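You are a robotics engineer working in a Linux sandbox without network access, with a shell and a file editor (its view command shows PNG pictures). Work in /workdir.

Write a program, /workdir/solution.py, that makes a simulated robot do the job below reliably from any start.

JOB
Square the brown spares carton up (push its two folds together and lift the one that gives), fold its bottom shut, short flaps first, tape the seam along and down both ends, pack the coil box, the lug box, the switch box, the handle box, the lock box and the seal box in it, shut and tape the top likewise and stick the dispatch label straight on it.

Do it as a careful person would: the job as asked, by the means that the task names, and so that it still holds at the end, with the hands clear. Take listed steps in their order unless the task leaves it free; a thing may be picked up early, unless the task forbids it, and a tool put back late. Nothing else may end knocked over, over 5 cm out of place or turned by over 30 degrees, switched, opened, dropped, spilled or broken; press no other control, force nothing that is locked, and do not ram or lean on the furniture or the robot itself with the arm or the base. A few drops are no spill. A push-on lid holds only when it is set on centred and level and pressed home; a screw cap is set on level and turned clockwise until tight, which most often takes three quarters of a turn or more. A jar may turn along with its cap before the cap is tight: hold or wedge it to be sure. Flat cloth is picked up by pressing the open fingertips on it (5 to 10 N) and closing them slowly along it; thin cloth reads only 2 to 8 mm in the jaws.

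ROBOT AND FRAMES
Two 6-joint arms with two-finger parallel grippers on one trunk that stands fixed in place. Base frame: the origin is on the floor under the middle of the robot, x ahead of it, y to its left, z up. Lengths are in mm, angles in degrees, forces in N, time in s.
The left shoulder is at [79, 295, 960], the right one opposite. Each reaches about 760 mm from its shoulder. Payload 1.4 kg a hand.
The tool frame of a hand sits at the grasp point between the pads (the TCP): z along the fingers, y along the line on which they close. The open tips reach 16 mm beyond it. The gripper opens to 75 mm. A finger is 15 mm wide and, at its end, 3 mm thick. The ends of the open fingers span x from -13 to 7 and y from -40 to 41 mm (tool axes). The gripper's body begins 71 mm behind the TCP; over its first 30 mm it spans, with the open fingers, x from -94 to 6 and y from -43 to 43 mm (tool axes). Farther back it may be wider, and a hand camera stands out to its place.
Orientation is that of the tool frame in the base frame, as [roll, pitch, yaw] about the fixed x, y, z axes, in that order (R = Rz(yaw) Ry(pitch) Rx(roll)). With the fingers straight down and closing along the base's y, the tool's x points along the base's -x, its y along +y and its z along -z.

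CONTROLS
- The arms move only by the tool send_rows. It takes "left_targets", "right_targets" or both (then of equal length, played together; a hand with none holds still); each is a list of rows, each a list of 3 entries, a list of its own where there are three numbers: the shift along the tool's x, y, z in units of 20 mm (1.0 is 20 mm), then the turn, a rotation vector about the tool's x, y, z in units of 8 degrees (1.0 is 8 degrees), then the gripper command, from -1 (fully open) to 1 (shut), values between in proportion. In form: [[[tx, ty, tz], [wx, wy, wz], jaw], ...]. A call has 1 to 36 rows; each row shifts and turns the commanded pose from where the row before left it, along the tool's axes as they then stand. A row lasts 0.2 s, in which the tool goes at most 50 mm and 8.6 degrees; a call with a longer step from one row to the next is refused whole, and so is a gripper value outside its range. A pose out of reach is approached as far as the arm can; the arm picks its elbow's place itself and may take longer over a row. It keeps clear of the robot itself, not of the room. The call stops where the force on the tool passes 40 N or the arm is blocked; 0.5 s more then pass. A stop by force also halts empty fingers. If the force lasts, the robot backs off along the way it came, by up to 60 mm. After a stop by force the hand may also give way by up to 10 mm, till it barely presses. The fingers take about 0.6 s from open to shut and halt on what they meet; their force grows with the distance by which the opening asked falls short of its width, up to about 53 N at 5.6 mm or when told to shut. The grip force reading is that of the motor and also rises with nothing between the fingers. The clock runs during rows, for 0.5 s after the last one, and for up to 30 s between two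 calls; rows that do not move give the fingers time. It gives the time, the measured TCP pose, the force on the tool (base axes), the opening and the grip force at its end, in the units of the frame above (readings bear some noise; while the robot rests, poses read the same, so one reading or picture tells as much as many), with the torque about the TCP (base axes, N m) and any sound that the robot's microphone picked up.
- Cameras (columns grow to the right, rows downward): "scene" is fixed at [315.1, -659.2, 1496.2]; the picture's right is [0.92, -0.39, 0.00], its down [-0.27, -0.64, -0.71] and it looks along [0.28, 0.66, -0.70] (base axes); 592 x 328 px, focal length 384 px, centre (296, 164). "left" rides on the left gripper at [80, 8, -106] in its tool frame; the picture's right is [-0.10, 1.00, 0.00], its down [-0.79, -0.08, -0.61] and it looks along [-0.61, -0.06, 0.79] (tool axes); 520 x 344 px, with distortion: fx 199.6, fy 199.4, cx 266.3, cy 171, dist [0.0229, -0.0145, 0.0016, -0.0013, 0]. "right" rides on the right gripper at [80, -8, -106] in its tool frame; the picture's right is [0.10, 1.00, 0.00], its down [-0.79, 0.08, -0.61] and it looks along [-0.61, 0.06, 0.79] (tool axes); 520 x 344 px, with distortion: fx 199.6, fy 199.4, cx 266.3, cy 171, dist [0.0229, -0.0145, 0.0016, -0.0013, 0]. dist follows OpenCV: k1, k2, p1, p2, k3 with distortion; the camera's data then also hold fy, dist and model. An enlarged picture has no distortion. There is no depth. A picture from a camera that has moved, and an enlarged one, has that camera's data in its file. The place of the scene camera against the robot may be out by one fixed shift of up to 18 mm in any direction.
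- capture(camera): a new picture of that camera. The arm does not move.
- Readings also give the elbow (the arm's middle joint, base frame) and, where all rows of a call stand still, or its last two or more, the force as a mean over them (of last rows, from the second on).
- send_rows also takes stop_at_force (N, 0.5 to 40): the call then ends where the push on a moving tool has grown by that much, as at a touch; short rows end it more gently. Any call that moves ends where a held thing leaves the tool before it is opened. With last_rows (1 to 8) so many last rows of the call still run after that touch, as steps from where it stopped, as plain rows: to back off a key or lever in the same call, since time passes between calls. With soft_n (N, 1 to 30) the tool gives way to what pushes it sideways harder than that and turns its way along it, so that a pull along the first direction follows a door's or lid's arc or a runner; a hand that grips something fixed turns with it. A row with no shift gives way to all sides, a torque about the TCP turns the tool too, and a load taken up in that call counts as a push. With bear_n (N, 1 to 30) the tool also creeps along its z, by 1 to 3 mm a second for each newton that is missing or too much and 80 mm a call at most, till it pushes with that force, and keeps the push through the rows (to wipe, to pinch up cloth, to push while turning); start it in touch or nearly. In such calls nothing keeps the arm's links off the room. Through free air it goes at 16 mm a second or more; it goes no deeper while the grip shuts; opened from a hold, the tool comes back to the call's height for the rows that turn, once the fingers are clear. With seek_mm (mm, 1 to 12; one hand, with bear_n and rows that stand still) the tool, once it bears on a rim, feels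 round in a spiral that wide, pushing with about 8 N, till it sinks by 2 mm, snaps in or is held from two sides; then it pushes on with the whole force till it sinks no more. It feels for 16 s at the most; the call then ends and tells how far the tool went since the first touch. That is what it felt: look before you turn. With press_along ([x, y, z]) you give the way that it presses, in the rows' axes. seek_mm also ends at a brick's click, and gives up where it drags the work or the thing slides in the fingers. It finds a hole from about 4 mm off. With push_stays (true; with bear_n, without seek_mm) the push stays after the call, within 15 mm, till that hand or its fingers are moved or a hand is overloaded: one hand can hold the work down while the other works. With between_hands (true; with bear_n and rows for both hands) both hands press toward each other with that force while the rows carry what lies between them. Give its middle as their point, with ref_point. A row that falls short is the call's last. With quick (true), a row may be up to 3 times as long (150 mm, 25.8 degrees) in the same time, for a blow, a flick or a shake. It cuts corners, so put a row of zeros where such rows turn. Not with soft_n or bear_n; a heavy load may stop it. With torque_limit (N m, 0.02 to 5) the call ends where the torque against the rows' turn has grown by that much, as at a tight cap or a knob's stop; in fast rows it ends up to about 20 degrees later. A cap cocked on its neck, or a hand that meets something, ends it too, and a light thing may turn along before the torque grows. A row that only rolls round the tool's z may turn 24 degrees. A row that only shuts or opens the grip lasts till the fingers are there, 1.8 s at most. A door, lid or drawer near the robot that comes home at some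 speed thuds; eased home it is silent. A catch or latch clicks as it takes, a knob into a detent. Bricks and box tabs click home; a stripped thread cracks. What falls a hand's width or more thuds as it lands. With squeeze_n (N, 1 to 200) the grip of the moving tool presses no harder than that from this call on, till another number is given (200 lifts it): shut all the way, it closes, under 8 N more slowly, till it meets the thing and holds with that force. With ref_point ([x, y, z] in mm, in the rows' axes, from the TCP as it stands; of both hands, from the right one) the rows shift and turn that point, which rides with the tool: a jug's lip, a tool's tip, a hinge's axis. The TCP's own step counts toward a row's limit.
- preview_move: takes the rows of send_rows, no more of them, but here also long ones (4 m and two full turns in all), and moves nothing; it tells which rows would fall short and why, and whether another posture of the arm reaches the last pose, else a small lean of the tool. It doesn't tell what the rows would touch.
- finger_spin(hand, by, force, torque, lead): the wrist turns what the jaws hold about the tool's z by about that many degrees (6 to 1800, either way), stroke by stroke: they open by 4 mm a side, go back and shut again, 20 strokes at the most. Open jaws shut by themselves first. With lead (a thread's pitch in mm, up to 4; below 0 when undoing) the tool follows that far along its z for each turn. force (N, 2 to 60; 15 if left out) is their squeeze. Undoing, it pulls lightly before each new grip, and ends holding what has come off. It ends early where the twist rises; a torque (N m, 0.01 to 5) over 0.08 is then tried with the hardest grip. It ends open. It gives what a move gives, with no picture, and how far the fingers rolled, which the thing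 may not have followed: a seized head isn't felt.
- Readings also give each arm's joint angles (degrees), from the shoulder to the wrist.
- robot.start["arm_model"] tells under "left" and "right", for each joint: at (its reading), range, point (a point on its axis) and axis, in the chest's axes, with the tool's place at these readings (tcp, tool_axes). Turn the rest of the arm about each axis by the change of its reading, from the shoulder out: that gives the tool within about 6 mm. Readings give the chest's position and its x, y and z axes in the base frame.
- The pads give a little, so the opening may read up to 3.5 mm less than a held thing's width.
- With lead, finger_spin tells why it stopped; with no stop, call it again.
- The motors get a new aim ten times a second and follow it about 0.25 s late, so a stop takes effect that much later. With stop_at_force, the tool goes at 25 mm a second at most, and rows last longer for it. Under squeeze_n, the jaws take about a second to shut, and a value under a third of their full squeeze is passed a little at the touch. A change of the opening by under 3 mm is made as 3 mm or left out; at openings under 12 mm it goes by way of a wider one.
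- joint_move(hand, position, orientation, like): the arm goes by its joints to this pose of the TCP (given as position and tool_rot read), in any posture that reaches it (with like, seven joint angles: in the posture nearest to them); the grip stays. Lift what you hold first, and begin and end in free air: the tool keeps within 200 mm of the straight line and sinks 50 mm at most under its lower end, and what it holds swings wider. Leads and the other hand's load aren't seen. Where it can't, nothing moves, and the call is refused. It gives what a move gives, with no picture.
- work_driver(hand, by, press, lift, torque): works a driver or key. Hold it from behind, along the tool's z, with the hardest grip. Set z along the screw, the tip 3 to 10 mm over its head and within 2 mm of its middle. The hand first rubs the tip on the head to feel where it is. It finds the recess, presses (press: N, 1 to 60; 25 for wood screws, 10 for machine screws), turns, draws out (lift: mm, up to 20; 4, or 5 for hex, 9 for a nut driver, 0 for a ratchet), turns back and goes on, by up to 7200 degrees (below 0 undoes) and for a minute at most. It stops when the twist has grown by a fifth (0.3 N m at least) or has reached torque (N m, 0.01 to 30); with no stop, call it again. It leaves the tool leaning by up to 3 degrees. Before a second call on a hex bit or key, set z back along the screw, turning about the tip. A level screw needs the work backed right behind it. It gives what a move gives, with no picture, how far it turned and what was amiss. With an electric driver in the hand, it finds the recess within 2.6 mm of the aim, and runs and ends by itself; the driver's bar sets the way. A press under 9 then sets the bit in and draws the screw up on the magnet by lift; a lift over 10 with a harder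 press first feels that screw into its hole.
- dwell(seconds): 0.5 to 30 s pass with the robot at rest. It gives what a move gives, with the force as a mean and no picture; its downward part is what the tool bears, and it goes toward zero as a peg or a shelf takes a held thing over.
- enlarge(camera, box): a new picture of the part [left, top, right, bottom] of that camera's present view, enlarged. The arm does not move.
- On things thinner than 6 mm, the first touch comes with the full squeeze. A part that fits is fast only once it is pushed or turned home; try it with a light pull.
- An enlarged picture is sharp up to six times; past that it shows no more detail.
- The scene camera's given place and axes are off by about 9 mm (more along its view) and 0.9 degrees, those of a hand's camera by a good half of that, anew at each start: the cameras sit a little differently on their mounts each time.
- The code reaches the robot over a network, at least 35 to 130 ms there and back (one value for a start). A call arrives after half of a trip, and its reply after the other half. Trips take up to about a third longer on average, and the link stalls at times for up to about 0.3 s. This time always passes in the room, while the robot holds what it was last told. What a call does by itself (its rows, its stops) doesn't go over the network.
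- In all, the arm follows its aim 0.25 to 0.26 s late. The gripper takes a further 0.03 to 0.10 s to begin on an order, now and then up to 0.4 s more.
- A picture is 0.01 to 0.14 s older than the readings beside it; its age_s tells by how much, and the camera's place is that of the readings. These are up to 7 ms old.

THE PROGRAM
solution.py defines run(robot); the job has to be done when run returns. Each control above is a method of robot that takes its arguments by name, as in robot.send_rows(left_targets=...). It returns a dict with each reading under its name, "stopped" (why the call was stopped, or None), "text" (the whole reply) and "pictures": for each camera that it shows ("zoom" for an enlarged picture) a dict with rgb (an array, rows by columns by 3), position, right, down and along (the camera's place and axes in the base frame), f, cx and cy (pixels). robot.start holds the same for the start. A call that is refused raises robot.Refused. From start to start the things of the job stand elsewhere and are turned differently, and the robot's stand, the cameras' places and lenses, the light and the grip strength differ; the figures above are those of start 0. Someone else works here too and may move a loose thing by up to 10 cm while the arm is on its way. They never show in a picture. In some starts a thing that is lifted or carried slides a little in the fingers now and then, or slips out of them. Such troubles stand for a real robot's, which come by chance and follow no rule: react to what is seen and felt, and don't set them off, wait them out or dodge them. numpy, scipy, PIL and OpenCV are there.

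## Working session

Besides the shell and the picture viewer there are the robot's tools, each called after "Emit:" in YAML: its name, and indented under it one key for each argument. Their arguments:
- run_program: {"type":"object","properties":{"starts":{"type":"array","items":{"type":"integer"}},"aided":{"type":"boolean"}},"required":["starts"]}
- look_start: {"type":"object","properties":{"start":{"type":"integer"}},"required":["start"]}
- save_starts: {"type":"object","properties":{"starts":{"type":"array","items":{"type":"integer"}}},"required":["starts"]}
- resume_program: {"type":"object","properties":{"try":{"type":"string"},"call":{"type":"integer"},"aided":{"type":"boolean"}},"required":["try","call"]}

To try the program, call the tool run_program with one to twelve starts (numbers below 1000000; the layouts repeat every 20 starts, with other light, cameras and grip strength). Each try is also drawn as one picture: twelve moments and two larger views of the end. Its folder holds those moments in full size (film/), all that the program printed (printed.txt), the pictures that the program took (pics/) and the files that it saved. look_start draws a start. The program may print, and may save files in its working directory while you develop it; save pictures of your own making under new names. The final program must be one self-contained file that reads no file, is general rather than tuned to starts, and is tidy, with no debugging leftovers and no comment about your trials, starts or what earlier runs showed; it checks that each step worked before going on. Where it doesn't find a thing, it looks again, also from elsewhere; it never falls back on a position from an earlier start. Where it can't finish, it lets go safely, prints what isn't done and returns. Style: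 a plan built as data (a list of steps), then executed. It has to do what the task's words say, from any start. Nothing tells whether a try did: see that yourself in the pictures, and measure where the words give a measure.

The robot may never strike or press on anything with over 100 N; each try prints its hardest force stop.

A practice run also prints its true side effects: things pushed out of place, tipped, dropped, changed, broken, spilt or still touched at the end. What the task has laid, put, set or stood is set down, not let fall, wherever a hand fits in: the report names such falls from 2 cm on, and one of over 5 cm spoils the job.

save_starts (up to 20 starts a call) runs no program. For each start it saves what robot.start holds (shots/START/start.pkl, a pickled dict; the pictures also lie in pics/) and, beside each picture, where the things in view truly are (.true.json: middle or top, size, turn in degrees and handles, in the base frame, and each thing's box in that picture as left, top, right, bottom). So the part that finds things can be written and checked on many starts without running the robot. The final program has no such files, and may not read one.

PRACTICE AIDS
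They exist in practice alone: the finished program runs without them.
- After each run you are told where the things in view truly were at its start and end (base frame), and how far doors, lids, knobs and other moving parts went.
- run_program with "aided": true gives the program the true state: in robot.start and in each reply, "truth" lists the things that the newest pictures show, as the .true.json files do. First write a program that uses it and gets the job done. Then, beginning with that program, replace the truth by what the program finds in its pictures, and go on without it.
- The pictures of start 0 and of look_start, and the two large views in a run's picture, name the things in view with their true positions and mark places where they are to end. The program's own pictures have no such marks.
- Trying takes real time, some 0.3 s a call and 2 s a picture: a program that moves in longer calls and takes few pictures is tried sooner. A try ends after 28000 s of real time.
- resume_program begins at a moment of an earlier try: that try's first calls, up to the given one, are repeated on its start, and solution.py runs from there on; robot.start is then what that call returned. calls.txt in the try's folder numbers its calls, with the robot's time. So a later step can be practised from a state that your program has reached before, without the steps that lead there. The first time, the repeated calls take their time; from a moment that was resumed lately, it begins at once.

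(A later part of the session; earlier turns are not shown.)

```bash
cd /workdir/dev; for s in 102 104 106 107; do echo == $s; tail -n 14 /workdir/runs/100_start$s/log.txt | cut -c1-220; done; cat go.py
```

```text
== 102
   PRINT Trouble: the coil box does not stay in place
   seen (449,-146,-93) corner 89  (0,0,0,0) | true ft=1 lw=87 c(527,-144,792) -93 90
   NOT OK
== 19 pack the coil box AGAIN 4 #785
   EXC act Trouble('the coil box does not stay in place') #841 ['pack', 'move_box', 'pick_box']
   PRINT Trouble: the coil box does not stay in place
   seen (450,-145,-92) corner 89  (0,0,0,0) | true ft=1 lw=87 c(527,-144,792) -93 90
   NOT OK
== 19 pack the coil box AGAIN 5 #852
   EXC act Trouble('the coil box does not stay in place') #909 ['pack', 'move_box', 'pick_box']
   PRINT Trouble: the coil box does not stay in place
   seen (449,-147,-92) corner 89  (0,0,0,0) | true ft=1 lw=87 c(527,-144,792) -93 90
   NOT OK
FAILED
== 104
   NOT OK
== 19 pack the coil box AGAIN 4 #705
   EXC act Trouble('the coil box does not stay in place') #731 ['pack', 'move_box', 'pick_box']
   PRINT Trouble: the coil box does not stay in place
   seen (397,-146,-90) corner 90  (0,0,0,0) | true ft=1 lw=89 c(481,-140,792) -89 90
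   boxes off [('coil', '(3,-3,12)')]
   NOT OK
== 19 pack the coil box AGAIN 5 #743
   EXC act Trouble('the coil box does not stay in place') #769 ['pack', 'move_box', 'pick_box']
   PRINT Trouble: the coil box does not stay in place
   seen (397,-146,-90) corner 90  (0,0,0,0) | true ft=1 lw=89 c(481,-140,792) -89 90
   boxes off [('coil', '(2,-2,12)')]
   NOT OK
FAILED
== 106
   EXC act Trouble('the lug box does not stay in place') #1101 ['pack', 'move_box', 'pick_box']
   PRINT Trouble: the lug box does not stay in place
   seen (432,-146,-90) corner 90  (0,0,0,0) | true lw=89 c(521,-143,792) -90 90
   boxes off [('lug', '(-5,-4,10)')]
   carton err (1,0) in: co(4,-29,-2)1/(3,-31)
   NOT OK
== 20 pack the lug box AGAIN 5 #1111
   EXC act Trouble('the lug box does not stay in place') #1139 ['pack', 'move_box', 'pick_box']
   PRINT Trouble: the lug box does not stay in place
   seen (433,-146,-90) corner 90  (0,0,0,0) | true lw=89 c(521,-143,792) -90 90
   boxes off [('lug', '(-5,-4,10)')]
   carton err (1,0) in: co(4,-29,-2)1/(3,-32)
   NOT OK
FAILED
== 107
   seen (404,-145,-92) corner 91  (0,0,0,0) | true lw=90 c(477,-151,792) -92 90
   boxes off [('switch', '(9,54,-9)')]
   carton err (1,2) in: co(2,-28,-2)-1 T177/(0,-30)
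   NOT OK
== 20 pack the lug box AGAIN 5 #801
   NO WAY l  cost0.07 margin(41,36,33,31,25,30) q3 switch=-2 table=94 own(88,37,37,44,55,95) sep=392
   NO WAY r  cost0.22 margin(72,69,72,74,71,71) q3 switch=-5 table=43 own(80,45,34,30,25,67) sep=7
   EXC act Trouble('the jaws missed the lug box') #821 ['pack', 'move_box', 'pick_box']
   PRINT Trouble: the jaws missed the lug box
   seen (404,-145,-92) corner 91  (0,0,0,0) | true lw=90 c(477,-151,792) -92 90
   boxes off [('lug', '(-14,-5,0)'), ('switch', '(9,54,-9)')]
   carton err (1,2) in: co(2,-28,-2)-1 T177/(0,-30)
   NOT OK
FAILED
STOP=99
FROM=None
TRIES=9
def print(*a): log('   PRINT',*a)
def _logged(f,tag):
    def g(job,*a):
        t=time.process_time()
        if tag=='act': flush(job); log('==',job.step,PLAN[job.step].name,'AGAIN %d'%job.attempt if job.attempt else '','#%d'%job.rig.robot.n)
        try: r=f(job,*a)
        except Exception as e: log('   EXC',tag,repr(e)[:150],'#%d'%job.rig.robot.n,[f.name for f in traceback.extract_tb(e.__traceback__) if len(f.name)>1]); raise
        if tag=='done' and 'carton' in job.things: report(job)
        if tag=='done' and not r: log('   NOT OK')
        return r
    return g
def experiment(job):
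    job.step=getattr(job,'step',0) if FROM is None else FROM; t0=time.time()
    while job.step<min(STOP,len(PLAN)):
        s=PLAN[job.step]
        if not perform(job,s._replace(act=_logged(s.act,'act'),done=_logged(s.done,'done'),tries=min(TRIES,s.tries))): _print('FAILED',job.step,s.name); log('FAILED'); return
        job.step+=1
        if job.step in DROPS: drop(job)
        checkpoint(job)
    log('FINISHED real %d s'%(time.time()-t0))
DROPS=()
def drop(job):
    rng=np.random.default_rng(job.rig.robot.n); rig=job.rig; a=job.right
    def bad(commands,**k):
        P=commands[a]; k=rng.choice([i for i,p in enumerate(P) if -440<p.p[1]<-320]); rows=[]
        for i,pose in enumerate(P[:k+2]):
            step,a.command=a.command.inverse()@pose,pose
            rows.append([(step.p/20).tolist(),(to_rotvec(step.R)/8).tolist(),1 if i<k else -1])
        rig.note(rig.robot.send_rows(right_targets=rows+[[[0,0,0],[0,0,0],-1]]*3)); rig.reset(a); rig.wait(1); log('   !! DROPPED',I(a.reading.p))
    try:
        way=job.choose(rolling_ways(job,STRETCHES[rng.choice(['right end','right half'])]),['carton']); out=rng.random()<.5
        if not out: job.begin(way)
        rig.send=bad
        try: job.swing(a,way.aims[0].pose) if out else job.rest(a)
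        finally: del rig.send
        rig.grip(a,0); recover(job)
    except Exception as e: log('   EXC drop',repr(e))
_lg=locate_gun
def locate_gun(job):
    g=_lg(job); t=TRUTH['blue tape gun']; log('   gun',I((g.x,g.y,g.yaw,g.roll,g.rise)),'err',I(job.G(t['centre'])-g.middle((-37.5,-9.5,0))),'#%d'%job.rig.robot.n); return g
BOXDROPS=0
_put=put_box; _dropped=set()
def put_box(job,way,tolerance=np.inf):
    rig=job.rig; a=way.arm; rng=np.random.default_rng(rig.robot.n)
    if not BOXDROPS or job.step in _dropped: return _put(job,way,tolerance)
    def bad(commands,**k):
        if a not in commands: return Rig.send(rig,commands,**k)
        del rig.send; P=commands[a][:30]
        over=[i for i,p in enumerate(P) if any(norm((p.p-t.foot.p)[:2])<45 for n,t in job.things.items() if n in BOXES)]
        if not over and tolerance>99: return rig.send(commands,**k)
        outside=[i for i,p in enumerate(P) if (abs(job.carton.foot.local(p.p)[:2])>(115,80)).any()]
        k=rng.choice(over or outside); rows=[]; _dropped.add(job.step)
        for i,pose in enumerate(P[:k+1]):
            step,a.command=a.command.inverse()@pose,pose
            rows.append([(step.p/20).tolist(),(to_rotvec(step.R)/8).tolist(),1 if i<k else -1])
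        rig.note(rig.robot.send_rows(**{a.name+'_targets':rows+[[[0,0,0],[0,0,0],-1]]*3})); rig.reset(a); rig.wait(1); t=TRUTH[a.load.box.name+' box']
        log('   !! DROPPED',a.name,I(a.reading.p),'over'*bool(over),I(t['centre']),t['tilt']); rig.grip(a,0); rig.losses+=1; raise Trouble('dropped')
    rig.send=bad
    try: return _put(job,way,tolerance)
    finally: rig.__dict__.pop('send',None)
```

```bash
cd /workdir/dev; cat src/50_boxes.py src/75_packing.py
```

```text
# ------------------------------------------------------------------------------------------------------- boxes

BOX_SQUEEZE = 12


class HeldBox(NamedTuple):
    """A box in the jaws: the way by which it was taken, how it stood, and its foot in the tool frame."""
    name: str
    way: Way
    stood: Cuboid
    foot: Pose


def note_boxes(job, views, names=BOXES):
    """Bring the places of the boxes on the table up to date."""
    cells = np.stack([MAP_X, MAP_Y, np.full_like(MAP_X, TABLE + 20), np.zeros_like(MAP_X)], axis=-1)[:, :, None]
    fixtures = [block for name in ('gun', 'feeder', 'card') if name in job.things for block in job.things[name].blocks()]
    region = (clearance(cells, fixtures) > 15) & (MAP_X > job.edge) & (MAP_X < job.things['card'].x)
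    region &= (MAP_Y < job.left_end - 5) & (MAP_Y > job.gun_place.y + 150)
    for name in names:
        elsewhere = name in job.packed or any(arm.load.box and arm.load.box.name == name for arm in job.arms)
        known = job.things.pop(name, None)
        likelihood, shape = (1 + (remoteness(known) < 130), known.size) if known else (1, None)
        box = None if elsewhere else find_box(views, name, likelihood * region, screen=job.carton.hull, shape=shape)
        if box:
            job.things[name] = box


def grasps(arm, box, leans=(0, 10, 20, 30, 40, 50, 60), tilts=(0, -8, 8, -16, 16)):
    """Ways to come down on a box, best with the first lean; their note is the width that the jaws will meet."""
    for quarter, lean, tilt, play in itertools.product(range(4), leans, tilts, (22, 13)):
        width, heading = box.size[1 - quarter % 2], box.yaw + 90 * quarter
        if width + play <= OPEN:
            R = fingers(heading, lean) @ spin(X, tilt)
            point = box.foot(spin(Z, 90 * quarter) @ (-min(lean, 40) / 5, 0, max(box.size[2] - 7 - lean / 12, 16)))
            grasp = Aim.at(point, R, part=TIP - 9 * Z)
            cost = 0.3 * abs(lean - leans[0]) / np.ptp(leans) + abs(tilt) / 25 + 0.3 * (play < 20) + 0.2 * (width > min(box.size[:2]))
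            yield Way(arm, [grasp.shifted(50 * Z - 20 * R[:, 2]), grasp], width + play, cost, width)


def every_grasp(job, box):
    return [way for arm in job.arms for way in grasps(arm, box)]


def locate_box(job, name):
    """Look for a box on the table: where it was, and then from other sides."""
    if name in job.things:
        note_boxes(job, job.look(job.things[name], 130), [name])
    views = []
    for q in SURVEY[[7, 0, 4, 6]]:
        if name not in job.things:
            job.rest(job.right)
            job.swing(job.left, mirrored(job.left, q))
            views += [job.cameras.take(camera) for camera in (None, *job.arms)]
            note_boxes(job, views, [name])
    if name not in job.things:
        raise Trouble(f'the {name} box is not in view')
    return job.things[name]


def pick_box(job, name, ways_to):
    """Take a box up in the best of the ways that `ways_to` gives; gives the arm that holds it."""
    for _ in range(4):
        planned = job.things[name]
        way = needed(job.choose(ways_to(planned), [name]), f'take the {name} box')
        job.begin(way)
        box = locate_box(job, name)
        box = replace(box, yaw=planned.yaw + wrap(box.yaw - planned.yaw, 180))
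        if box.size == planned.size and box.is_near(planned, 12, 10) and way.arm.is_at(way.aims[0]):
            break
    else:
        raise Trouble(f'the {name} box does not stay in place')
    arm, (above, grasp) = way.arm, (Aim(box.foot @ planned.foot.inverse() @ aim.pose) for aim in way.aims)
    job.rig.move({arm: [above, above.towards(grasp, 0.6)]})
    job.rig.settle(arm)
    job.rig.move({arm: [grasp]}, 12)
    support = box_evidence([job.cameras.take(arm)], name).support(box)
    log('   between',support) if support<.85 else 0
    if support < 0.6 - 0.1 * job.attempt:
        job.rig.move({arm: [above]}, 20)
        raise Trouble(f'the {name} box is not between the jaws')
    if not -5 < job.rig.grip(arm, 0, BOX_SQUEEZE) - way.note < 9:
        job.rig.grip(arm, way.gap)
        raise Trouble(f'the jaws missed the {name} box')
    tool = arm.pose
    level = Pose(grasp.pose.p, tool.R @ spin(X, atan(tool.R[2, 1], -tool.R[2, 2])))
    held = level.inverse() @ box.foot
    corners = held(np.stack(grid((-0.27, 0.27), (-0.3, 0.3), [0.5]), axis=-1) * box.size)
    arm.load = Load(tuple((*corner, box.size[2] / 2 + 2) for corner in corners), box=HeldBox(name, way, box, held))
    del job.things[name]
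    job.rig.move({arm: [above]}, 20)
    return arm


def put_box(job, way, tolerance=np.inf):
    """Set the held box down at the last aim of a way, let go and draw back along it."""
    arm, down = way.arm, way.aims[-1]
    job.begin(way)
    try:
        for aims in filter(None, (way.aims[1:-1], [down.shifted(12 * Z)])):
            job.rig.move({arm: aims}, 18)
            job.rig.settle(arm)
        job.rig.move({arm: [down._replace(force=-1.0 * Z)]}, 8)
        if job.rig.opening(arm) < 15:
            raise Trouble('the box has slipped out of the jaws')
        if arm.pose.p[2] > down.pose.p[2] + tolerance:
            raise Trouble('the box has met something on its way down')
        job.rig.grip(arm, way.gap)
        arm.load = Load()
    finally:
        higher = [aim for aim in way.aims[:0:-1] if aim.pose.p[2] > arm.aim.pose.p[2]]
        job.rig.move({arm: higher + way.aims[:1]}, 20)


def merits_at(job, name, way, foot, feet):
    """The merit that a way to the box with a given foot would have if the box stood at each of an array of feet."""
    def moved(chosen):
        places = Pose(feet.p[chosen], feet.R[chosen]) @ foot.inverse()
        return way._replace(aims=[Aim(places @ aim.pose) for aim in way.aims])

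    ease = np.zeros(len(feet.p))
    reached = way.arm.margin(moved(slice(None)).joints()).min(axis=0) > 6
    ease[reached] = job.rate(moved(reached), [name], [])
    return np.where(ease > 0, ease - way.cost, -99)


def free_places(job, name, box):
    """Feet for a box with room for the fingers around it, and how well each would do for packing it from there."""
    x, y = grid(np.arange(job.edge + 45, job.edge + 330, 25), np.arange(job.left_end - 45, -120, -25))
    balls = np.stack([x, y, np.full_like(x, TABLE + 15), np.full_like(x, norm(vec(*box.size[:2])) / 2)], axis=-1)[:, None]
    room = clearance(balls, job.obstacles(name))
    spots, yaw = grid(np.flatnonzero(room > 8), np.arange(0, 360, 20))
    feet = Pose(balls[spots, 0, :3] - 15 * Z, spin(Z, yaw))
    onward = np.max([merits_at(job, name, way, box.foot, feet) for way in packing_grasps(job, name, box, [0])], axis=0)
    worth = np.clip(onward, -0.3, 0.8) + np.minimum(room[spots], 28) / 50 - norm(feet.p[:, :2] - (job.edge + 60, 100)) / 400
    unfit = (clearance(balls[spots], work_zone(job)) < 3) | is_remote(job, feet.p + 15 * X)
    return feet, worth - 3 * unfit * job.carton.lying


def set_box_down(job, arm):
    """Set the box that a hand holds on the best place of the table."""
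    name, taken, box, held = arm.load.box
    feet, worth = free_places(job, name, box)

    def way_to(place):
        down = Aim(place.foot @ held.inverse())
        return taken._replace(aims=[down.shifted(55 * Z), down])

    merits = worth + merits_at(job, name, way_to(box), box.foot, feet)
    if merits.max(initial=-99) > -50:
        (x, y, _), R = feet.p[merits.argmax()], feet.R[merits.argmax()]
        box = box.moved_to(x, y, atan(R[1, 0], R[0, 0]))
    put_box(job, way_to(box))
    job.things[name] = box
    job.rest(arm)


def move_box(job, name):
    """Move a box to where it is out of the way and handier for packing."""
    def ways_to(box):
        feet, worth = free_places(job, name, box)
        rated = [(job.merit([way], [name]), way) for way in every_grasp(job, box)]
        best = -50
        for merit, way in sorted(rated, key=lambda pair: -pair[0]):
            if merit + worth.max(initial=-99) > best + 0.3:
                onward = np.max(worth + merits_at(job, name, way._replace(cost=1), box.foot, feet))
                best = max(best, merit + onward)
                yield way._replace(cost=way.cost - onward)

    if any(job.rate(way, [name]) > 0 for way in every_grasp(job, job.things[name])):
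        set_box_down(job, pick_box(job, name, ways_to))
    else:
        push_box(job, needed(job.choose(nudging_ways(job, name), [name], []), f'get at the {name} box'))
        locate_box(job, name)


def room_around(job, name, box):
    """How far a box would be from everything else and from the table's edges."""
    return min(box.room(job.obstacles(name)), box.x - job.edge - 35, job.left_end - box.y - 35)


def push_box(job, way):
    job.begin(way)
    job.follow([way], 1, speed=6)
    job.rest(way.arm)


def nudging_ways(job, name):
    """Ways for a fingertip behind a box, or else on it, to move it into the open. It may be leaning on another one."""
    box = job.things[name]
    props = [other for key, other in job.things.items() if key in BOXES.keys() - {name} and box.overlap(other)]
    top, side = box.foot(box.size[2] * Z), box.foot(max([box.size[2] - 13] + [prop.size[2] + 10 for prop in props]) * Z)
    for heading, length in itertools.product(range(0, 360, 30), (50, 90)):
        ahead = spin(Z, box.yaw + heading) @ X
        goal = box.moved_to(*(box.foot.p + length * ahead)[:2], box.yaw)
        room, behind = room_around(job, name, goal), side - abs(ahead @ box.foot.R) @ box.size / 2 * ahead
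        if room < 12 or room_around(job, name, box.towards(goal, 0.5)) <= 0:
            continue
        for arm, lean, (start, force) in itertools.product(job.arms, (0, 20, 40, 60), ((behind, 0), (top, 4))):
            R = fingers(bearing(arm, top), lean)
            touch = Aim.against(start - 15 * ahead * (not force), R, -Z, force)
            end = Aim.against(start + length * ahead, R, -Z, force, 0.7 * force * ahead)
            aims = [touch.relaxed().shifted(55 * Z), touch, end, end.relaxed(), end.relaxed().shifted(55 * Z)]
            yield Way(arm, aims, cost=force / 5 + lean / 150 - min(room, 50) / 50 + norm(goal.foot.p - arm.base) / 200)


def flattening_ways(job, name):
    """Ways for a fingertip to lean a box that is on a narrow side over onto a broad one."""
    box = job.things[name]
    thickness, _, height = box.size
    for arm, turn, lean in itertools.product(job.arms, (0, 180), (0, 20, 35, 50)):
        edge = box.foot @ Pose(R=spin(Z, turn)) @ Pose(thickness / 2 * X)
        flat = Cuboid(*edge(height / 2 * X)[:2], box.yaw, box.size[::-1])
        room = min(room_around(job, name, flat), 30)
        course = ((-thickness - 15, height + 40), (-thickness - 15, height - 11), (-thickness, height - 11),
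                  (-thickness / 2, height - 4), (height / 3, height - 6), (height / 3, height + 40))
        if room > 5:
            R = fingers(bearing(arm, box.foot.p), lean)
            yield Way(arm, [Aim.against(edge((x, 0, z)), R, edge.R[:, 0]) for x, z in course], cost=lean / 100 - room / 50)


def lay_box_flat(job, name):
    """A box that has tumbled onto a narrow side would be in the way of the flaps."""
    for _ in range(3):
        way = locate_box(job, name).size != BOXES[name][1] and job.choose(flattening_ways(job, name), [name])
        if not way:
            return
        push_box(job, way)


def is_remote(job, points):
    """Whether places are beyond the left hand's reach, so that the standing carton would cut them off."""
    return norm((points - job.left.base)[..., :2]) > 615


def boxes_in_the_way(job):
    def has_to_go(name, box):
        if is_remote(job, box.foot.p) and job.merit(every_grasp(job, box), [name]) > -9:
            return True
        return box.room(work_zone(job)) < 0

    return sorted((name for name in BOXES if has_to_go(name, job.things[name])), key=lambda name: job.things[name].x)


def work_zone(job):
    """The room that the carton and the left hand need."""
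    opening = job.stations['opening']
    shapes = [(slid(job.carton, opening, share), 8) for share in (0.25, 0.5, 0.75)]
    shapes += [(shape, 22) for shape in (opening.bent(130), *job.stations.values())]
    return [Block(shape.hull.pose, shape.hull.half + margin) for shape, margin in shapes]


def make_room(job):
    for _ in BOXES:
        for name in boxes_in_the_way(job)[:1]:
            move_box(job, name)


def room_made(job):
    job.rest()
    note_boxes(job, [job.cameras.take(camera) for camera in (None, *job.arms)])
    for name in BOXES.keys() - job.things.keys():
        locate_box(job, name)
    return not boxes_in_the_way(job)


# ----------------------------------------------------------------------------------------------------- packing

FLOOR = 6.0


class Slot(NamedTuple):
    """A box's place in the carton, the hand that reaches it, and how that hand has to lean to fit in."""
    along: float
    across: float
    hand: str
    lean: float


SLOTS = {'coil': Slot(0, -33, 'right', 0), 'lug': Slot(7, 33, 'right', -2),
         'switch': Slot(-79, -31, 'right', 36), 'handle': Slot(-75, 31, 'right', 34),
         'lock': Slot(78, -31, 'left', 37), 'seal': Slot(81, 31, 'left', 37)}
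# Height above a slot, shift towards the seam, shift backward for each degree of lean, and share of any extra lean.
DESCENT = ((190, 15, 1.5, 1), (140, 15, 0.25, 1), (95, 15, 0.25, 0.8), (52, 15, 0.25, 0.4), (44, 3, 0.03, 0), (0, 0, 0, 0))


def packing_ways(job, slot, box, held):
    """Ways to take a held box down the middle of the carton and aside to its slot."""
    arm, foot, side = getattr(job, slot.hand), job.carton.foot, np.sign(slot.across)
    place = box.moved_to(slot.along, slot.across, 90)
    floor = max([FLOOR] + [other.raised + other.size[2] for other in job.packed.values() if place.overlap(other) > 0.1])
    R = foot.R @ spin(X, 8 if side > 0 else -5) @ fingers(90 - 90 * arm.side, slot.lean)
    corners = (Pose(R=R) @ held @ box.foot.inverse())(box.solids()[0])
    down = Pose(foot((slot.along, slot.across, floor)) - (*corners.mean(axis=0)[:2], corners[:, 2].min()), R)
    for lean in np.linspace(slot.lean, 38, 4):
        aims = [Aim(down.shifted(foot.R @ (-arm.side * back * slot.lean, -side * inward, height))
                    @ Pose(-90 * Z, spin(Y, share * (slot.lean - lean))) @ Pose(90 * Z))
                for height, inward, back, share in DESCENT]
        yield Way(arm, aims, job.rig.opening(arm) + 11, lean / 100, replace(place, raised=floor))


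def packing_grasps(job, name, box, *tilts):
    """Ways to take a box across its narrow side as its slot calls for."""
    slot = SLOTS[name]
    ways = grasps(getattr(job, slot.hand), box, slot.lean + vec(0, 6, -6, 12), *tilts)
    return [way for way in ways if way.note == min(box.size[:2])]


def pack(job, name):
    if job.attempt > 1:
        job.things.pop(name, None)    # look for it afresh
    lay_box_flat(job, name)
    for least in (0.45, 0, -9):
        if job.merit(packing_grasps(job, name, locate_box(job, name)), [name]) > least:
            break
        move_box(job, name)
    held = pick_box(job, name, lambda box: packing_grasps(job, name, box)).load.box
    way = needed(job.choose(packing_ways(job, SLOTS[name], held.stood, held.foot), ['carton'], []), f'put the {name} box in')
    put_box(job, way, 9 + 3 * job.attempt)
    job.packed[name] = way.note


def look_inside(job):
    """Bring the list of the boxes in the carton up to date."""
    carton, arm = job.carton, job.right
    aims = {(height, lean, toe): Aim.at(carton.foot((90, -15, height)), carton.foot.R @ fingers(180 + toe, lean),
                                        part=arm.mount.p)
            for height in (305, 320, 335, 350) for lean in (-12, -4) for toe in (0, 15)}
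    ways = [Way(arm, [aim], OPEN, lean / 20 + height / 30) for (height, lean, _), aim in aims.items()]
    job.begin(needed(job.choose(ways), 'look into the carton'))
    views = [job.cameras.take(arm)]
    job.rig.grip(arm, 0)    # shut, the fingers hide another part of the floor
    views.append(job.cameras.take(arm))
    cells = carton.foot.local(np.stack([MAP_X, MAP_Y, np.full_like(MAP_X, TABLE)], axis=-1))
    inside = (abs(cells[..., :2]) < (LENGTH / 2, WIDTH / 2)).all(axis=-1)
    for name in BOXES.keys() - job.things.keys():
        box = find_box(views, name, inside, job.packed[name].raised if name in job.packed else FLOOR)
        job.packed.pop(name, None)
        if box:
            job.packed[name] = box.moved_to(*carton.foot.local(box.foot.p)[:2], box.yaw - carton.yaw)


def packed(job, name):
    see_carton(job)
    look_inside(job)
    job.rest()
    return name in job.packed
```

```bash
cd /workdir/dev; for s in 102 104 106 107; do echo == $s; grep -n "DROPPED" /workdir/runs/100_start$s/log.txt | tail -1; awk '/DROPPED/{n=NR} {a[NR]=$0} END{for(i=n-1;i<=n+22;i++) print a[i]}' /workdir/runs/100_start$s/log.txt | grep -v "seen\|NOT OK\|PRINT" | cut -c1-200; done; cat src/35_finding.py | sed -n 1,110p
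```

```text
== 102
7:   !! DROPPED left (430,147,841) over (430,135,773) 22
   reset left  dt 0.8 moved (0,0,0) F (1,0,0) (0,0,0) 
   !! DROPPED left (430,147,841) over (430,135,773) 22
   EXC act Trouble('dropped') #53 ['make_room', 'move_box', 'set_box_down', 'put_box', 'put_box', 'begin', 'swing', 'swing', 'bad']
== 1 make room  #59
  !! 73 110.5 {'stopped': 'stopped in row 5 (left hand): the held thing left the tool; the commanded pose is now the measured one'}
   reset left  dt 0.7 moved (-1,0,-1) F (2,0,1) (-1,1,0) 
   reset right  dt 0.8 moved (0,0,0) F (1,1,0) (0,1,0) 
   EXC act Trouble('stopped in row 5 (left hand): the held thing left the tool; the commanded pose is now the measured one') #75 ['make_room', 'move_box', 'set_box_down', 'put_box', 'put_box', 'begin'
== 1 make room  #81
  !! 94 134.2 {'stopped': 'stopped in row 4 (right hand): the held thing left the tool; the commanded pose is now the measured one'}
   reset left  dt 0.7 moved (0,0,0) F (0,0,0) (-1,1,0) 
   reset right  dt 0.8 moved (0,0,0) F (0,0,-1) (0,0,-1) 
   EXC act Trouble('stopped in row 4 (right hand): the held thing left the tool; the commanded pose is now the measured one') #96 ['make_room', 'move_box', 'pick_box', 'move', 'send']
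== 1 make room  #102
   between 0.25227568270481143
== 104
95:   !! DROPPED left (393,198,842) over (405,216,778) 29
   reset left  dt 0.8 moved (0,0,0) F (0,0,0) (-1,0,1) 
   !! DROPPED left (393,198,842) over (405,216,778) 29
   EXC act Trouble('dropped') #545 ['pack', 'move_box', 'set_box_down', 'put_box', 'put_box', 'begin', 'swing', 'swing', 'bad']
== 19 pack the coil box  #556
   EXC act Trouble('the coil box does not stay in place') #580 ['pack', 'move_box', 'pick_box']
   boxes off [('coil', '(3,-2,12)')]
== 19 pack the coil box AGAIN 1 #591
   EXC act Trouble('the coil box does not stay in place') #615 ['pack', 'move_box', 'pick_box']
   boxes off [('coil', '(2,-4,12)')]
== 19 pack the coil box AGAIN 2 #628
   EXC act Trouble('the coil box does not stay in place') #654 ['pack', 'move_box', 'pick_box']
   boxes off [('coil', '(3,-2,12)')]
== 106
158:   !! DROPPED left (455,106,835) over (458,134,783) 0
   reset left  dt 0.8 moved (1,0,1) F (0,0,0) (0,0,0) 
   !! DROPPED left (455,106,835) over (458,134,783) 0
   EXC act Trouble('dropped') #914 ['pack', 'move_box', 'set_box_down', 'put_box', 'put_box', 'begin', 'swing', 'swing', 'bad']
   carton err (1,0) in: co(4,-29,-2)1/(2,-32)
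== 20 pack the lug box  #926
   EXC act Trouble('the lug box does not stay in place') #953 ['pack', 'move_box', 'pick_box']
   boxes off [('lug', '(-5,-3,10)')]
   carton err (1,0) in: co(4,-29,-2)1/(4,-31)
== 20 pack the lug box AGAIN 1 #965
   EXC act Trouble('the lug box does not stay in place') #990 ['pack', 'move_box', 'pick_box']
   boxes off [('lug', '(-5,-4,10)')]
   carton err (1,0) in: co(4,-29,-2)1/(4,-31)
== 20 pack the lug box AGAIN 2 #1000
   EXC act Trouble('the lug box does not stay in place') #1026 ['pack', 'move_box', 'pick_box']
== 107
105:   !! DROPPED left (366,179,876) over (372,190,797) 0
   reset left  dt 0.9 moved (0,0,0) F (-1,1,0) (-1,0,0) 
   !! DROPPED left (366,179,876) over (372,190,797) 0
   EXC act Trouble('dropped') #555 ['pack', 'move_box', 'set_box_down', 'put_box', 'put_box', 'begin', 'swing', 'swing', 'bad']
   boxes off [('switch', '(-16,43,-9)')]
   carton err (0,2) in: co(3,-28,-2)-1 T177/(0,-28)
== 20 pack the lug box  #568
  !! 587 1006.2 {'left hand out of reach, approached as far as the arm can': "row 1 (row 1: the arm can't take that pose from this posture; short by 0.0 mm and 3.0 degrees)"}
   reset left  dt 0.8 moved (0,0,0) F (0,0,0) (-1,-1,0) 
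   reset right  dt 0.7 moved (0,0,0) F (0,0,0) (1,0,-1) 
   EXC act Trouble('left hand out of reach, approached as far as the arm can') #589 ['pack', 'move_box', 'pick_box', 'grip', 'send']
   boxes off [('lug', '(-18,-9,24)'), ('switch', '(-15,44,-9)')]
   carton err (2,2) in: co(3,-28,-2)-1 T177/(0,-30)
== 20 pack the lug box AGAIN 1 #601
   NO WAY l  cost-0.25 margin(43,38,35,33,27,33) q3 switch=-2 table=94 own(88,37,37,44,54,95) sep=398
   NO WAY r  cost-0.60 margin(-6,-6,-6,-6,-6,-6) q3 lock=20 table=93 own(83,45,40,42,44,76) sep=-7
  !! 618 1037.4 {'stopped': 'stopped in row 3 (left hand): the held thing left the tool; the commanded pose is now the measured one'}
   reset left  dt 0.8 moved (0,-1,0) F (1,0,-1) (1,1,0) 
   reset right  dt 0.8 moved (0,0,0) F (1,0,0) (0,0,-1) 
# ----------------------------------------------------------------------------------------------- finding things

CELL = 4.0
MAP_X, MAP_Y = np.meshgrid(np.arange(150, 1000, CELL), np.arange(-1100, 750, CELL), indexing='ij')


def colour_map(views, colours, height=0.0, screen=None):
    """For each cell of a level map, the share of the views that see it, past any screen, in one of the named colours."""
    points = np.stack([MAP_X, MAP_Y, np.full_like(MAP_X, TABLE + height)], axis=-1)
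    coloured, seen = 0, 0.5
    for view in views:
        clear = ~screen.hides(points, view.pose.p) if screen else 1
        coloured = coloured + clear * view.sample(view.mask(colours), points)
        seen = seen + clear * view.sample(view.free, points)
    return coloured / seen


def smoothed(chart, size):
    return cv2.GaussianBlur(np.float32(chart), (0, 0), size / CELL)


def peak(chart):
    """The place and the value of a map's highest cell."""
    cell = chart.argmax()
    return MAP_X.flat[cell], MAP_Y.flat[cell], chart.flat[cell]


def remoteness(thing):
    """How far each cell of the map is from a thing."""
    return np.hypot(MAP_X - thing.x, MAP_Y - thing.y)


def silhouette(view, solids, screens=()):
    """Convex solids drawn in a view, behind any screens: the mask, and the part of the picture that it covers."""
    outlines = [view.project(solid) for solid in solids if (view.pose.local(solid)[:, 2] > 5).all()]
    every = np.concatenate(outlines or [np.zeros((1, 2))])
    low = np.clip(every.min(axis=0).astype(int), 0, np.array(view.shape[::-1]) - 1)
    high = np.clip(every.max(axis=0).astype(int) + 2, low + 1, view.shape[::-1])
    mask = np.zeros((high - low)[::-1], np.uint8)
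    for value, shapes in ((1, outlines), (0, map(view.project, screens))):
        for shape in shapes:
            cv2.fillConvexPoly(mask, cv2.convexHull(np.int32((shape - low) * 16)), value, cv2.LINE_8, 4)
    return mask, (slice(low[1], high[1]), slice(low[0], high[0]))


def hulls(mask):
    """A mask with each of its patches made convex."""
    patches = cv2.morphologyEx(cv2.medianBlur(np.uint8(mask), 3), cv2.MORPH_CLOSE, np.ones((7, 7)))
    for contour in cv2.findContours(patches, cv2.RETR_EXTERNAL, cv2.CHAIN_APPROX_SIMPLE)[0]:
        cv2.fillConvexPoly(patches, cv2.convexHull(contour), 1)
    return patches


class Evidence:
    """Pictures in which each pixel speaks for a thing (its own colours and any print within them) or against it."""

    def __init__(self, views, own, against, printed=None, parts=slice(None)):
        self.images = []
        self.add(views, own, against, printed, parts)

    def add(self, views, own, against, printed=None, parts=slice(None)):
        """Take in pictures whose colours go for some of the thing's solids."""
        for view in views:
            mask = view.mask(own)
            if printed:
                mask = np.maximum(mask, hulls(mask) * view.mask(printed))
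            self.images.append((view, mask - view.mask(against) * (1 - mask), parts))

    def covered(self, thing):
        solids = thing.solids()
        for view, image, parts in self.images:
            mask, window = silhouette(view, solids[parts], thing.screens(view.pose.p) if hasattr(thing, 'screens') else ())
            yield image[window][mask > 0]

    def score(self, thing):
        return sum(values.sum() for values in self.covered(thing))

    def support(self, thing):
        """The share of the telling pixels in a thing's silhouette that speak for it."""
        values = np.concatenate(list(self.covered(thing)))
        return (values > 0).sum() / ((values != 0).sum() + 20)

    def fit(self, guesses, rounds=5, **steps):
        """Take the best guess and change the named fields, in ever finer steps, until its silhouette fits."""
        thing = max(guesses, key=self.score)
        best = self.score(thing)
        for scale in 0.5 ** np.arange(rounds):
            for _ in range(8):
                before = best
                for (name, step), sign in itertools.product(steps.items(), (1, -1)):
                    trial = replace(thing, **{name: getattr(thing, name) + sign * scale * step})
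                    score = self.score(trial)
                    if score > best:
                        thing, best = trial, score
                if best == before:
                    break
        return thing


def find_table(views):
    """The x of the table's near edge and the y of its left and right ends."""
    top = colour_map(views, 'table carton') > 0.45
    rows = np.flatnonzero(np.convolve(top.sum(axis=1) * CELL > 600, np.ones(40), 'valid') == 40)
    if not len(rows):
        raise Trouble('the table is not in view')
    columns = np.flatnonzero(top[rows[0]:rows[0] + 70].sum(axis=0) * CELL > 60)
    return MAP_X[rows[0], 0] - CELL / 2, MAP_Y[0, columns[-1]], MAP_Y[0, columns[0]]


def find_flat_carton(views):
```

```bash
cd /workdir/dev; cat L.py; sed -n 1,80p src/25_things.py
```

```text
import glob,pickle,json,sys,os,time
exec(compile(''.join(open(f).read() for f in sorted(glob.glob('/workdir/dev/src/*.py'))),'src','exec'))
np.set_printoptions(precision=1,suppress=True,linewidth=170)
def I(v): return '('+','.join('%d'%round(x) for x in v)+')'
def loadviews(run): return pickle.load(open(glob.glob(f'/workdir/runs/{run}'+('' if '_' in run else '_*'))[0]+'/views.pkl','rb'))
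def mont(ims,cols,sc=1,out='/workdir/pics/m.png'):
    ims=[cv2.resize(i,None,fx=sc,fy=sc,interpolation=cv2.INTER_AREA if sc<1 else cv2.INTER_CUBIC) for i in ims]; ims=[i if i.ndim==3 else np.dstack([i]*3) for i in ims]
    H=max(i.shape[0] for i in ims);W=max(i.shape[1] for i in ims); M=np.zeros(((len(ims)+cols-1)//cols*H,cols*W,3),np.uint8)
    for k,i in enumerate(ims): M[k//cols*H:k//cols*H+i.shape[0],k%cols*W:k%cols*W+i.shape[1]]=i
    cv2.imwrite(out,M[:,:,::-1])
EDG=[(a,b) for a in range(8) for b in range(a) if bin(a^b).count('1')==1]
def draw(v,blocks,k=1,col=(255,0,0),im=None):
    im=cv2.resize(v.rgb,None,fx=k,fy=k,interpolation=cv2.INTER_CUBIC) if im is None else im
    for b in blocks:
        if (v.pose.local(b.corners())[:,2]<10).any(): continue
        P=(((v.project(b.corners())+.5)*k-.5)*16).round().astype(int)
        for i,j in EDG: cv2.line(im,tuple(map(int,P[i])),tuple(map(int,P[j])),col,1,cv2.LINE_AA,4)
    return im
def tblock(t): return Block(Pose(vec(*t['centre']),spin(Z,t['yaw'])),vec(*t['size'])/2)
log=print
exec(open('/workdir/dev/why.py').read()); WHY=1
def state(run,n):
    "a job from a checkpoint whose arms go where they are told"
    j,T=pickle.load(open(glob.glob(f'/workdir/runs/{run}'+('' if '_' in run else '_*'))[0]+f'/state{n}.pkl','rb')); j.T=T; ideal(j); return j
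def ideal(j):
    def send(commands,**k):
        for a,p in commands.items(): a.command=a.reading=p[-1]
    j.rig.send=send; j.rig.wait=lambda s:0
    globals().update(see_carton=lambda job,*a,**k:(job.rest(),job.carton)[1], locate_box=lambda job,n:job.things[n])
def calls(run,a,b):
    for n,k,r,T in pickle.load(open(glob.glob(f'/workdir/runs/{run}'+('' if '_' in run else '_*'))[0]+'/log.pkl','rb')):
        if a<=n<=b and k in('send_rows','dwell'): print(n,r['t'],*[h[0]+I(r[h+'_position'])+I(r[h+'_ft_force']) for h in('left','right')],T.get('carton',{}).get('centre'),r.get('heard',''))
def ideal_gun(j):
    def grasp(job,way): job.begin(way); job.rig.move({job.right:way.aims[1:2]}); job.rig.grip(job.right,0); del job.things['gun']; job.right.load=gun_load(way.note[0].inverse()); job.rig.move({job.right:way.aims[:1]})
    globals().update(locate_gun=lambda job:job.things['gun'],pick_gun=grasp); j.rig.opening=lambda a:25
def dry(j,a,b=None):
    ideal_gun(j); globals().update(see_held_gun=lambda job:0)
    for k,s in list(enumerate(PLAN))[a:b]:
        if WHY: print(k,s.name)
        j.rest(); carry_out(j,s)
def ideal_boxes(j):
    op={}
    def grip(a,gap,squeeze=200):
        a.gap=gap; w=gap
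        if squeeze==BOX_SQUEEZE:
            b=min((j.things[n] for n in BOXES if n in j.things),key=lambda b:norm(b.middle.p-a.aim.pose.p)); w=b.size[int(abs(a.aim.pose.R[:,1]@b.foot.R[:,1])>.7)]
        elif gap==0: w=25
        op[a]=w; return w
    j.rig.grip=grip; j.rig.opening=lambda a:op.get(a,25)
    j.cameras.take=lambda *a,**k:None; globals().update(box_evidence=lambda *a:type('E',(),{'support':lambda s,b:1})(),log=lambda *a:print(*a) if WHY else 0)
def dry(j,a,b=None):
    ideal_gun(j); ideal_boxes(j); globals().update(see_held_gun=lambda job:0)
    for k,s in list(enumerate(PLAN))[a:b]:
        j.k=k
        if WHY: print(k,s.name)
        j.rest(); carry_out(j,s)
def perfect():
    Rig.track=lambda s,paths,speed,*a,**k:(s.move(paths,speed),np.zeros((len(paths),3)))[1]; Rig.settle=lambda s,*a:0
    Arm.q=property(lambda a:a.solve(a.aim.pose))
import __main__ as _L; sys.modules['L']=_L
def flaps(run,a,b):
    for n,k,r,T in alllog(run):
        if a<=n<=b and k in('send_rows','dwell'):
            s=' '.join('%s=%.1f'%(''.join(w[0] for w in k.split()[:2]),t['now']) for k,t in sorted(T.items()) if 'now' in t and abs(t['now'])>=1 and k not in('back wall','right wall'))
            c=T.get('carton'); print(n,*[h[0]+I(r[h+'_position'])+I(r[h+'_ft_force']) for h in('left','right')],s,(I(c['centre']),round(c['yaw']),round(c['tilt'])) if c else '')
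def replies(run): return {n:(r,T) for n,k,r,T in alllog(run)}
def plan_view(j,extra=(),pts=(),k=.8):
    im=np.full((int(650*k),int(1100*k),3),255,np.uint8); P=lambda p:np.int32(np.stack([(400-p[...,1])*k,(850-p[...,0])*k],-1))
    cv2.line(im,tuple(map(int,P(vec(j.edge,400)))),tuple(map(int,P(vec(j.edge,-700)))),(0,0,0))
    for t,c in [(t,(0,0,0)) for t in j.things.values()]+list(extra):
        for b in t.blocks(): cv2.polylines(im,[cv2.convexHull(P(b.corners()))],True,c,1)
    for p in pts: cv2.circle(im,tuple(map(int,P(p))),3,(255,0,255),-1)
    return im

def loadviews(run,a=0,b=9999):
    V=[]
    for f in sorted(glob.glob(f'/workdir/runs/{run}/v*.pkl')):
        if f[-8:-4].isdigit() and (int(f[-8:-4])<a or V and V[-1].n>=b): continue
        W,T,j=pickle.load(open(f,'rb')); V+=[v for v in W if a<=v.n<=b]
    for v in V: v.rgb=cv2.imdecode(v.rgb,1); v.free=cv2.imdecode(v.free,0)>0; v.balance({getattr(k,'name',0):g for k,g in j.cameras.gains.items()}.get(getattr(v.arm,'name',0),1))
    return V,T,j
def roller(run):
    "true roller axis in the true carton's frame, by call"
    C=None; out={}
    for n,k,r,T in alllog(run):
        if 'carton' in T: C=T['carton']
        if k=='send_rows' and 'blue tape gun' in T and C and T['blue tape gun'].get('handles'):
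            g=T['blue tape gun']; yaw=-35+wrap(C['yaw']+35,180); R=spin(Z,yaw); c=vec(*C['centre']); c=c+76.75*R[:,1]*(1 if c[2]>830 else -1)
            F=Pose(c,R); m=F.local(vec(*g['centre'])); d=unit(F.local(vec(*g['handles'][0]))-m); a=atan(-17.5,-93.4)-atan(-50.5,141.5); u=unit(np.cross(Y,d))
            out[n]=(m+150.2*(cos(a)*d+sin(a)*u),r['right_ft_force'])
    return out
def steps(run):
    import re
    return [(int(a),b,int(c)) for a,b,c in re.findall(r'== (\d+) (.*) #(\d+)',open(f'/workdir/runs/{run}/log.txt').read())]
def alllog(run): return [e for f in sorted(glob.glob(f'/workdir/runs/{run}/l*.pkl')) for e in pickle.load(open(f,'rb'))]
def gunlog(run,a,b):
    for n,k,r,T in alllog(run):
        if a<=n<=b and k=='send_rows':
            g=T.get('blue tape gun'); P=Pose(vec(*r['right_position']),Rotation.from_euler('xyz',r['right_tool_rot'],degrees=True).as_matrix())
            print(n,r['t'],I(r['right_position']),I(r['right_ft_force']),r['right_finger_gap'],r['right_finger_force'],(I(g['centre']),I(P.local(vec(*g['centre']))),g['yaw'],g['tilt']) if g else '',r.get('heard') or '')
def boxlog(run,name,a,b,h='left'):
    for n,k,r,T in alllog(run):
        if a<=n<=b and k=='send_rows':
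            g=T.get(name+' box'); P=Pose(vec(*r[h+'_position']),Rotation.from_euler('xyz',r[h+'_tool_rot'],degrees=True).as_matrix())
            print(n,r['t'],I(r[h+'_position']),I(r[h+'_ft_force']),r[h+'_finger_gap'],r[h+'_finger_force'],(I(g['centre']),I(P.local(vec(*g['centre']))),g['yaw'],g['tilt']) if g else '',r.get('heard') or '')
Job.last_turn=0
Job.strokes=0
# ------------------------------------------------------------------------------------------------------ things

LENGTH, WIDTH, BOARD, FLAP, SLOT = 220.0, 150.0, 3.5, 76.0, 2.5    # the carton; length and width are inner ones
LONG_HINGE, SHORT_HINGE = 50.5, 47.0                              # from the carton's middle to the flaps' creases
WALLS = ('front', 'right', 'back', 'left')
BOXES = {'coil': ('yellow', (52, 70, 38)), 'lug': ('green', (46, 66, 34)), 'switch': ('blue', (40, 58, 30)),
         'handle': ('red', (36, 74, 28)), 'lock': ('orange', (42, 50, 26)), 'seal': ('purple', (34, 48, 24))}
LABEL_SIZE = vec(76, 114, 1)
FEEDER_SIZE = vec(120, 118, 75)
ROLL_RADIUS, HUB_RADIUS, ROLLER_RADIUS, TAPE_WIDTH = 53.0, 36.5, 12.0, 48.0
ROLLER = vec(104, -60, 0)    # in the tape gun's frame, whose origin is the middle of the roll


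@dataclass(frozen=True)
class Thing:
    """Something that stands on the table."""
    x: float = 0.0
    y: float = 0.0
    yaw: float = 0.0

    @property
    def foot(self):
        return Pose(vec(self.x, self.y, TABLE), spin(Z, self.yaw))

    def blocks(self):
        raise NotImplementedError

    def solids(self):
        """Convex sets of points that together give its silhouette."""
        return [block.corners() for block in self.blocks()]

    def room(self, blocks):
        """How far it is from some blocks."""
        shares = np.stack(grid(*[np.linspace(-1, 1, 7)] * 3), axis=-1)
        points = np.concatenate([own.pose(own.half * shares) for own in self.blocks()])
        return min(block.distance(points).min() for block in blocks)

    def moved_to(self, x, y, yaw):
        return replace(self, x=x, y=y, yaw=yaw)

    def towards(self, other, share):
        x, y, _ = self.foot.towards(other.foot, share).p
        return self.moved_to(x, y, self.yaw + share * wrap(other.yaw - self.yaw))

    def is_near(self, other, length, angle):
        return bool((self.foot.distance(other.foot) < (length, angle)).all())


@dataclass(frozen=True)
class Cuboid(Thing):
    size: tuple = ()
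    raised: float = 0.0

    @property
    def middle(self):
        return self.foot.shifted((self.raised + self.size[2] / 2) * Z)

    def blocks(self):
        return [Block(self.middle, vec(*self.size) / 2)]

    def overlap(self, other):
        """The share of its ground plan that lies in another's."""
        shares = np.linspace(-0.45, 0.45, 10)
        points = other.foot.local(self.foot(np.stack(grid(shares, shares, [0]), axis=-1) * self.size))
        return (abs(points) <= vec(*other.size) / 2).all(axis=1).mean()


@dataclass(frozen=True)
class Card(Thing):
    """The instruction card, by the middle of its lower edge."""

    def blocks(self):
        return [Block.between((0, -210, 0), (6, 210, 328), self.foot @ Pose(R=spin(Y, 36)))]


@dataclass(frozen=True)
class Gun(Thing):
    """The tape gun: x from the handle towards the roller. It belongs on its side, but may have rolled over in a fall."""
    roll: float = 0.0
    rise: float = 0.0    # how far its handle is up, as when it stands on its head or leans on something
```

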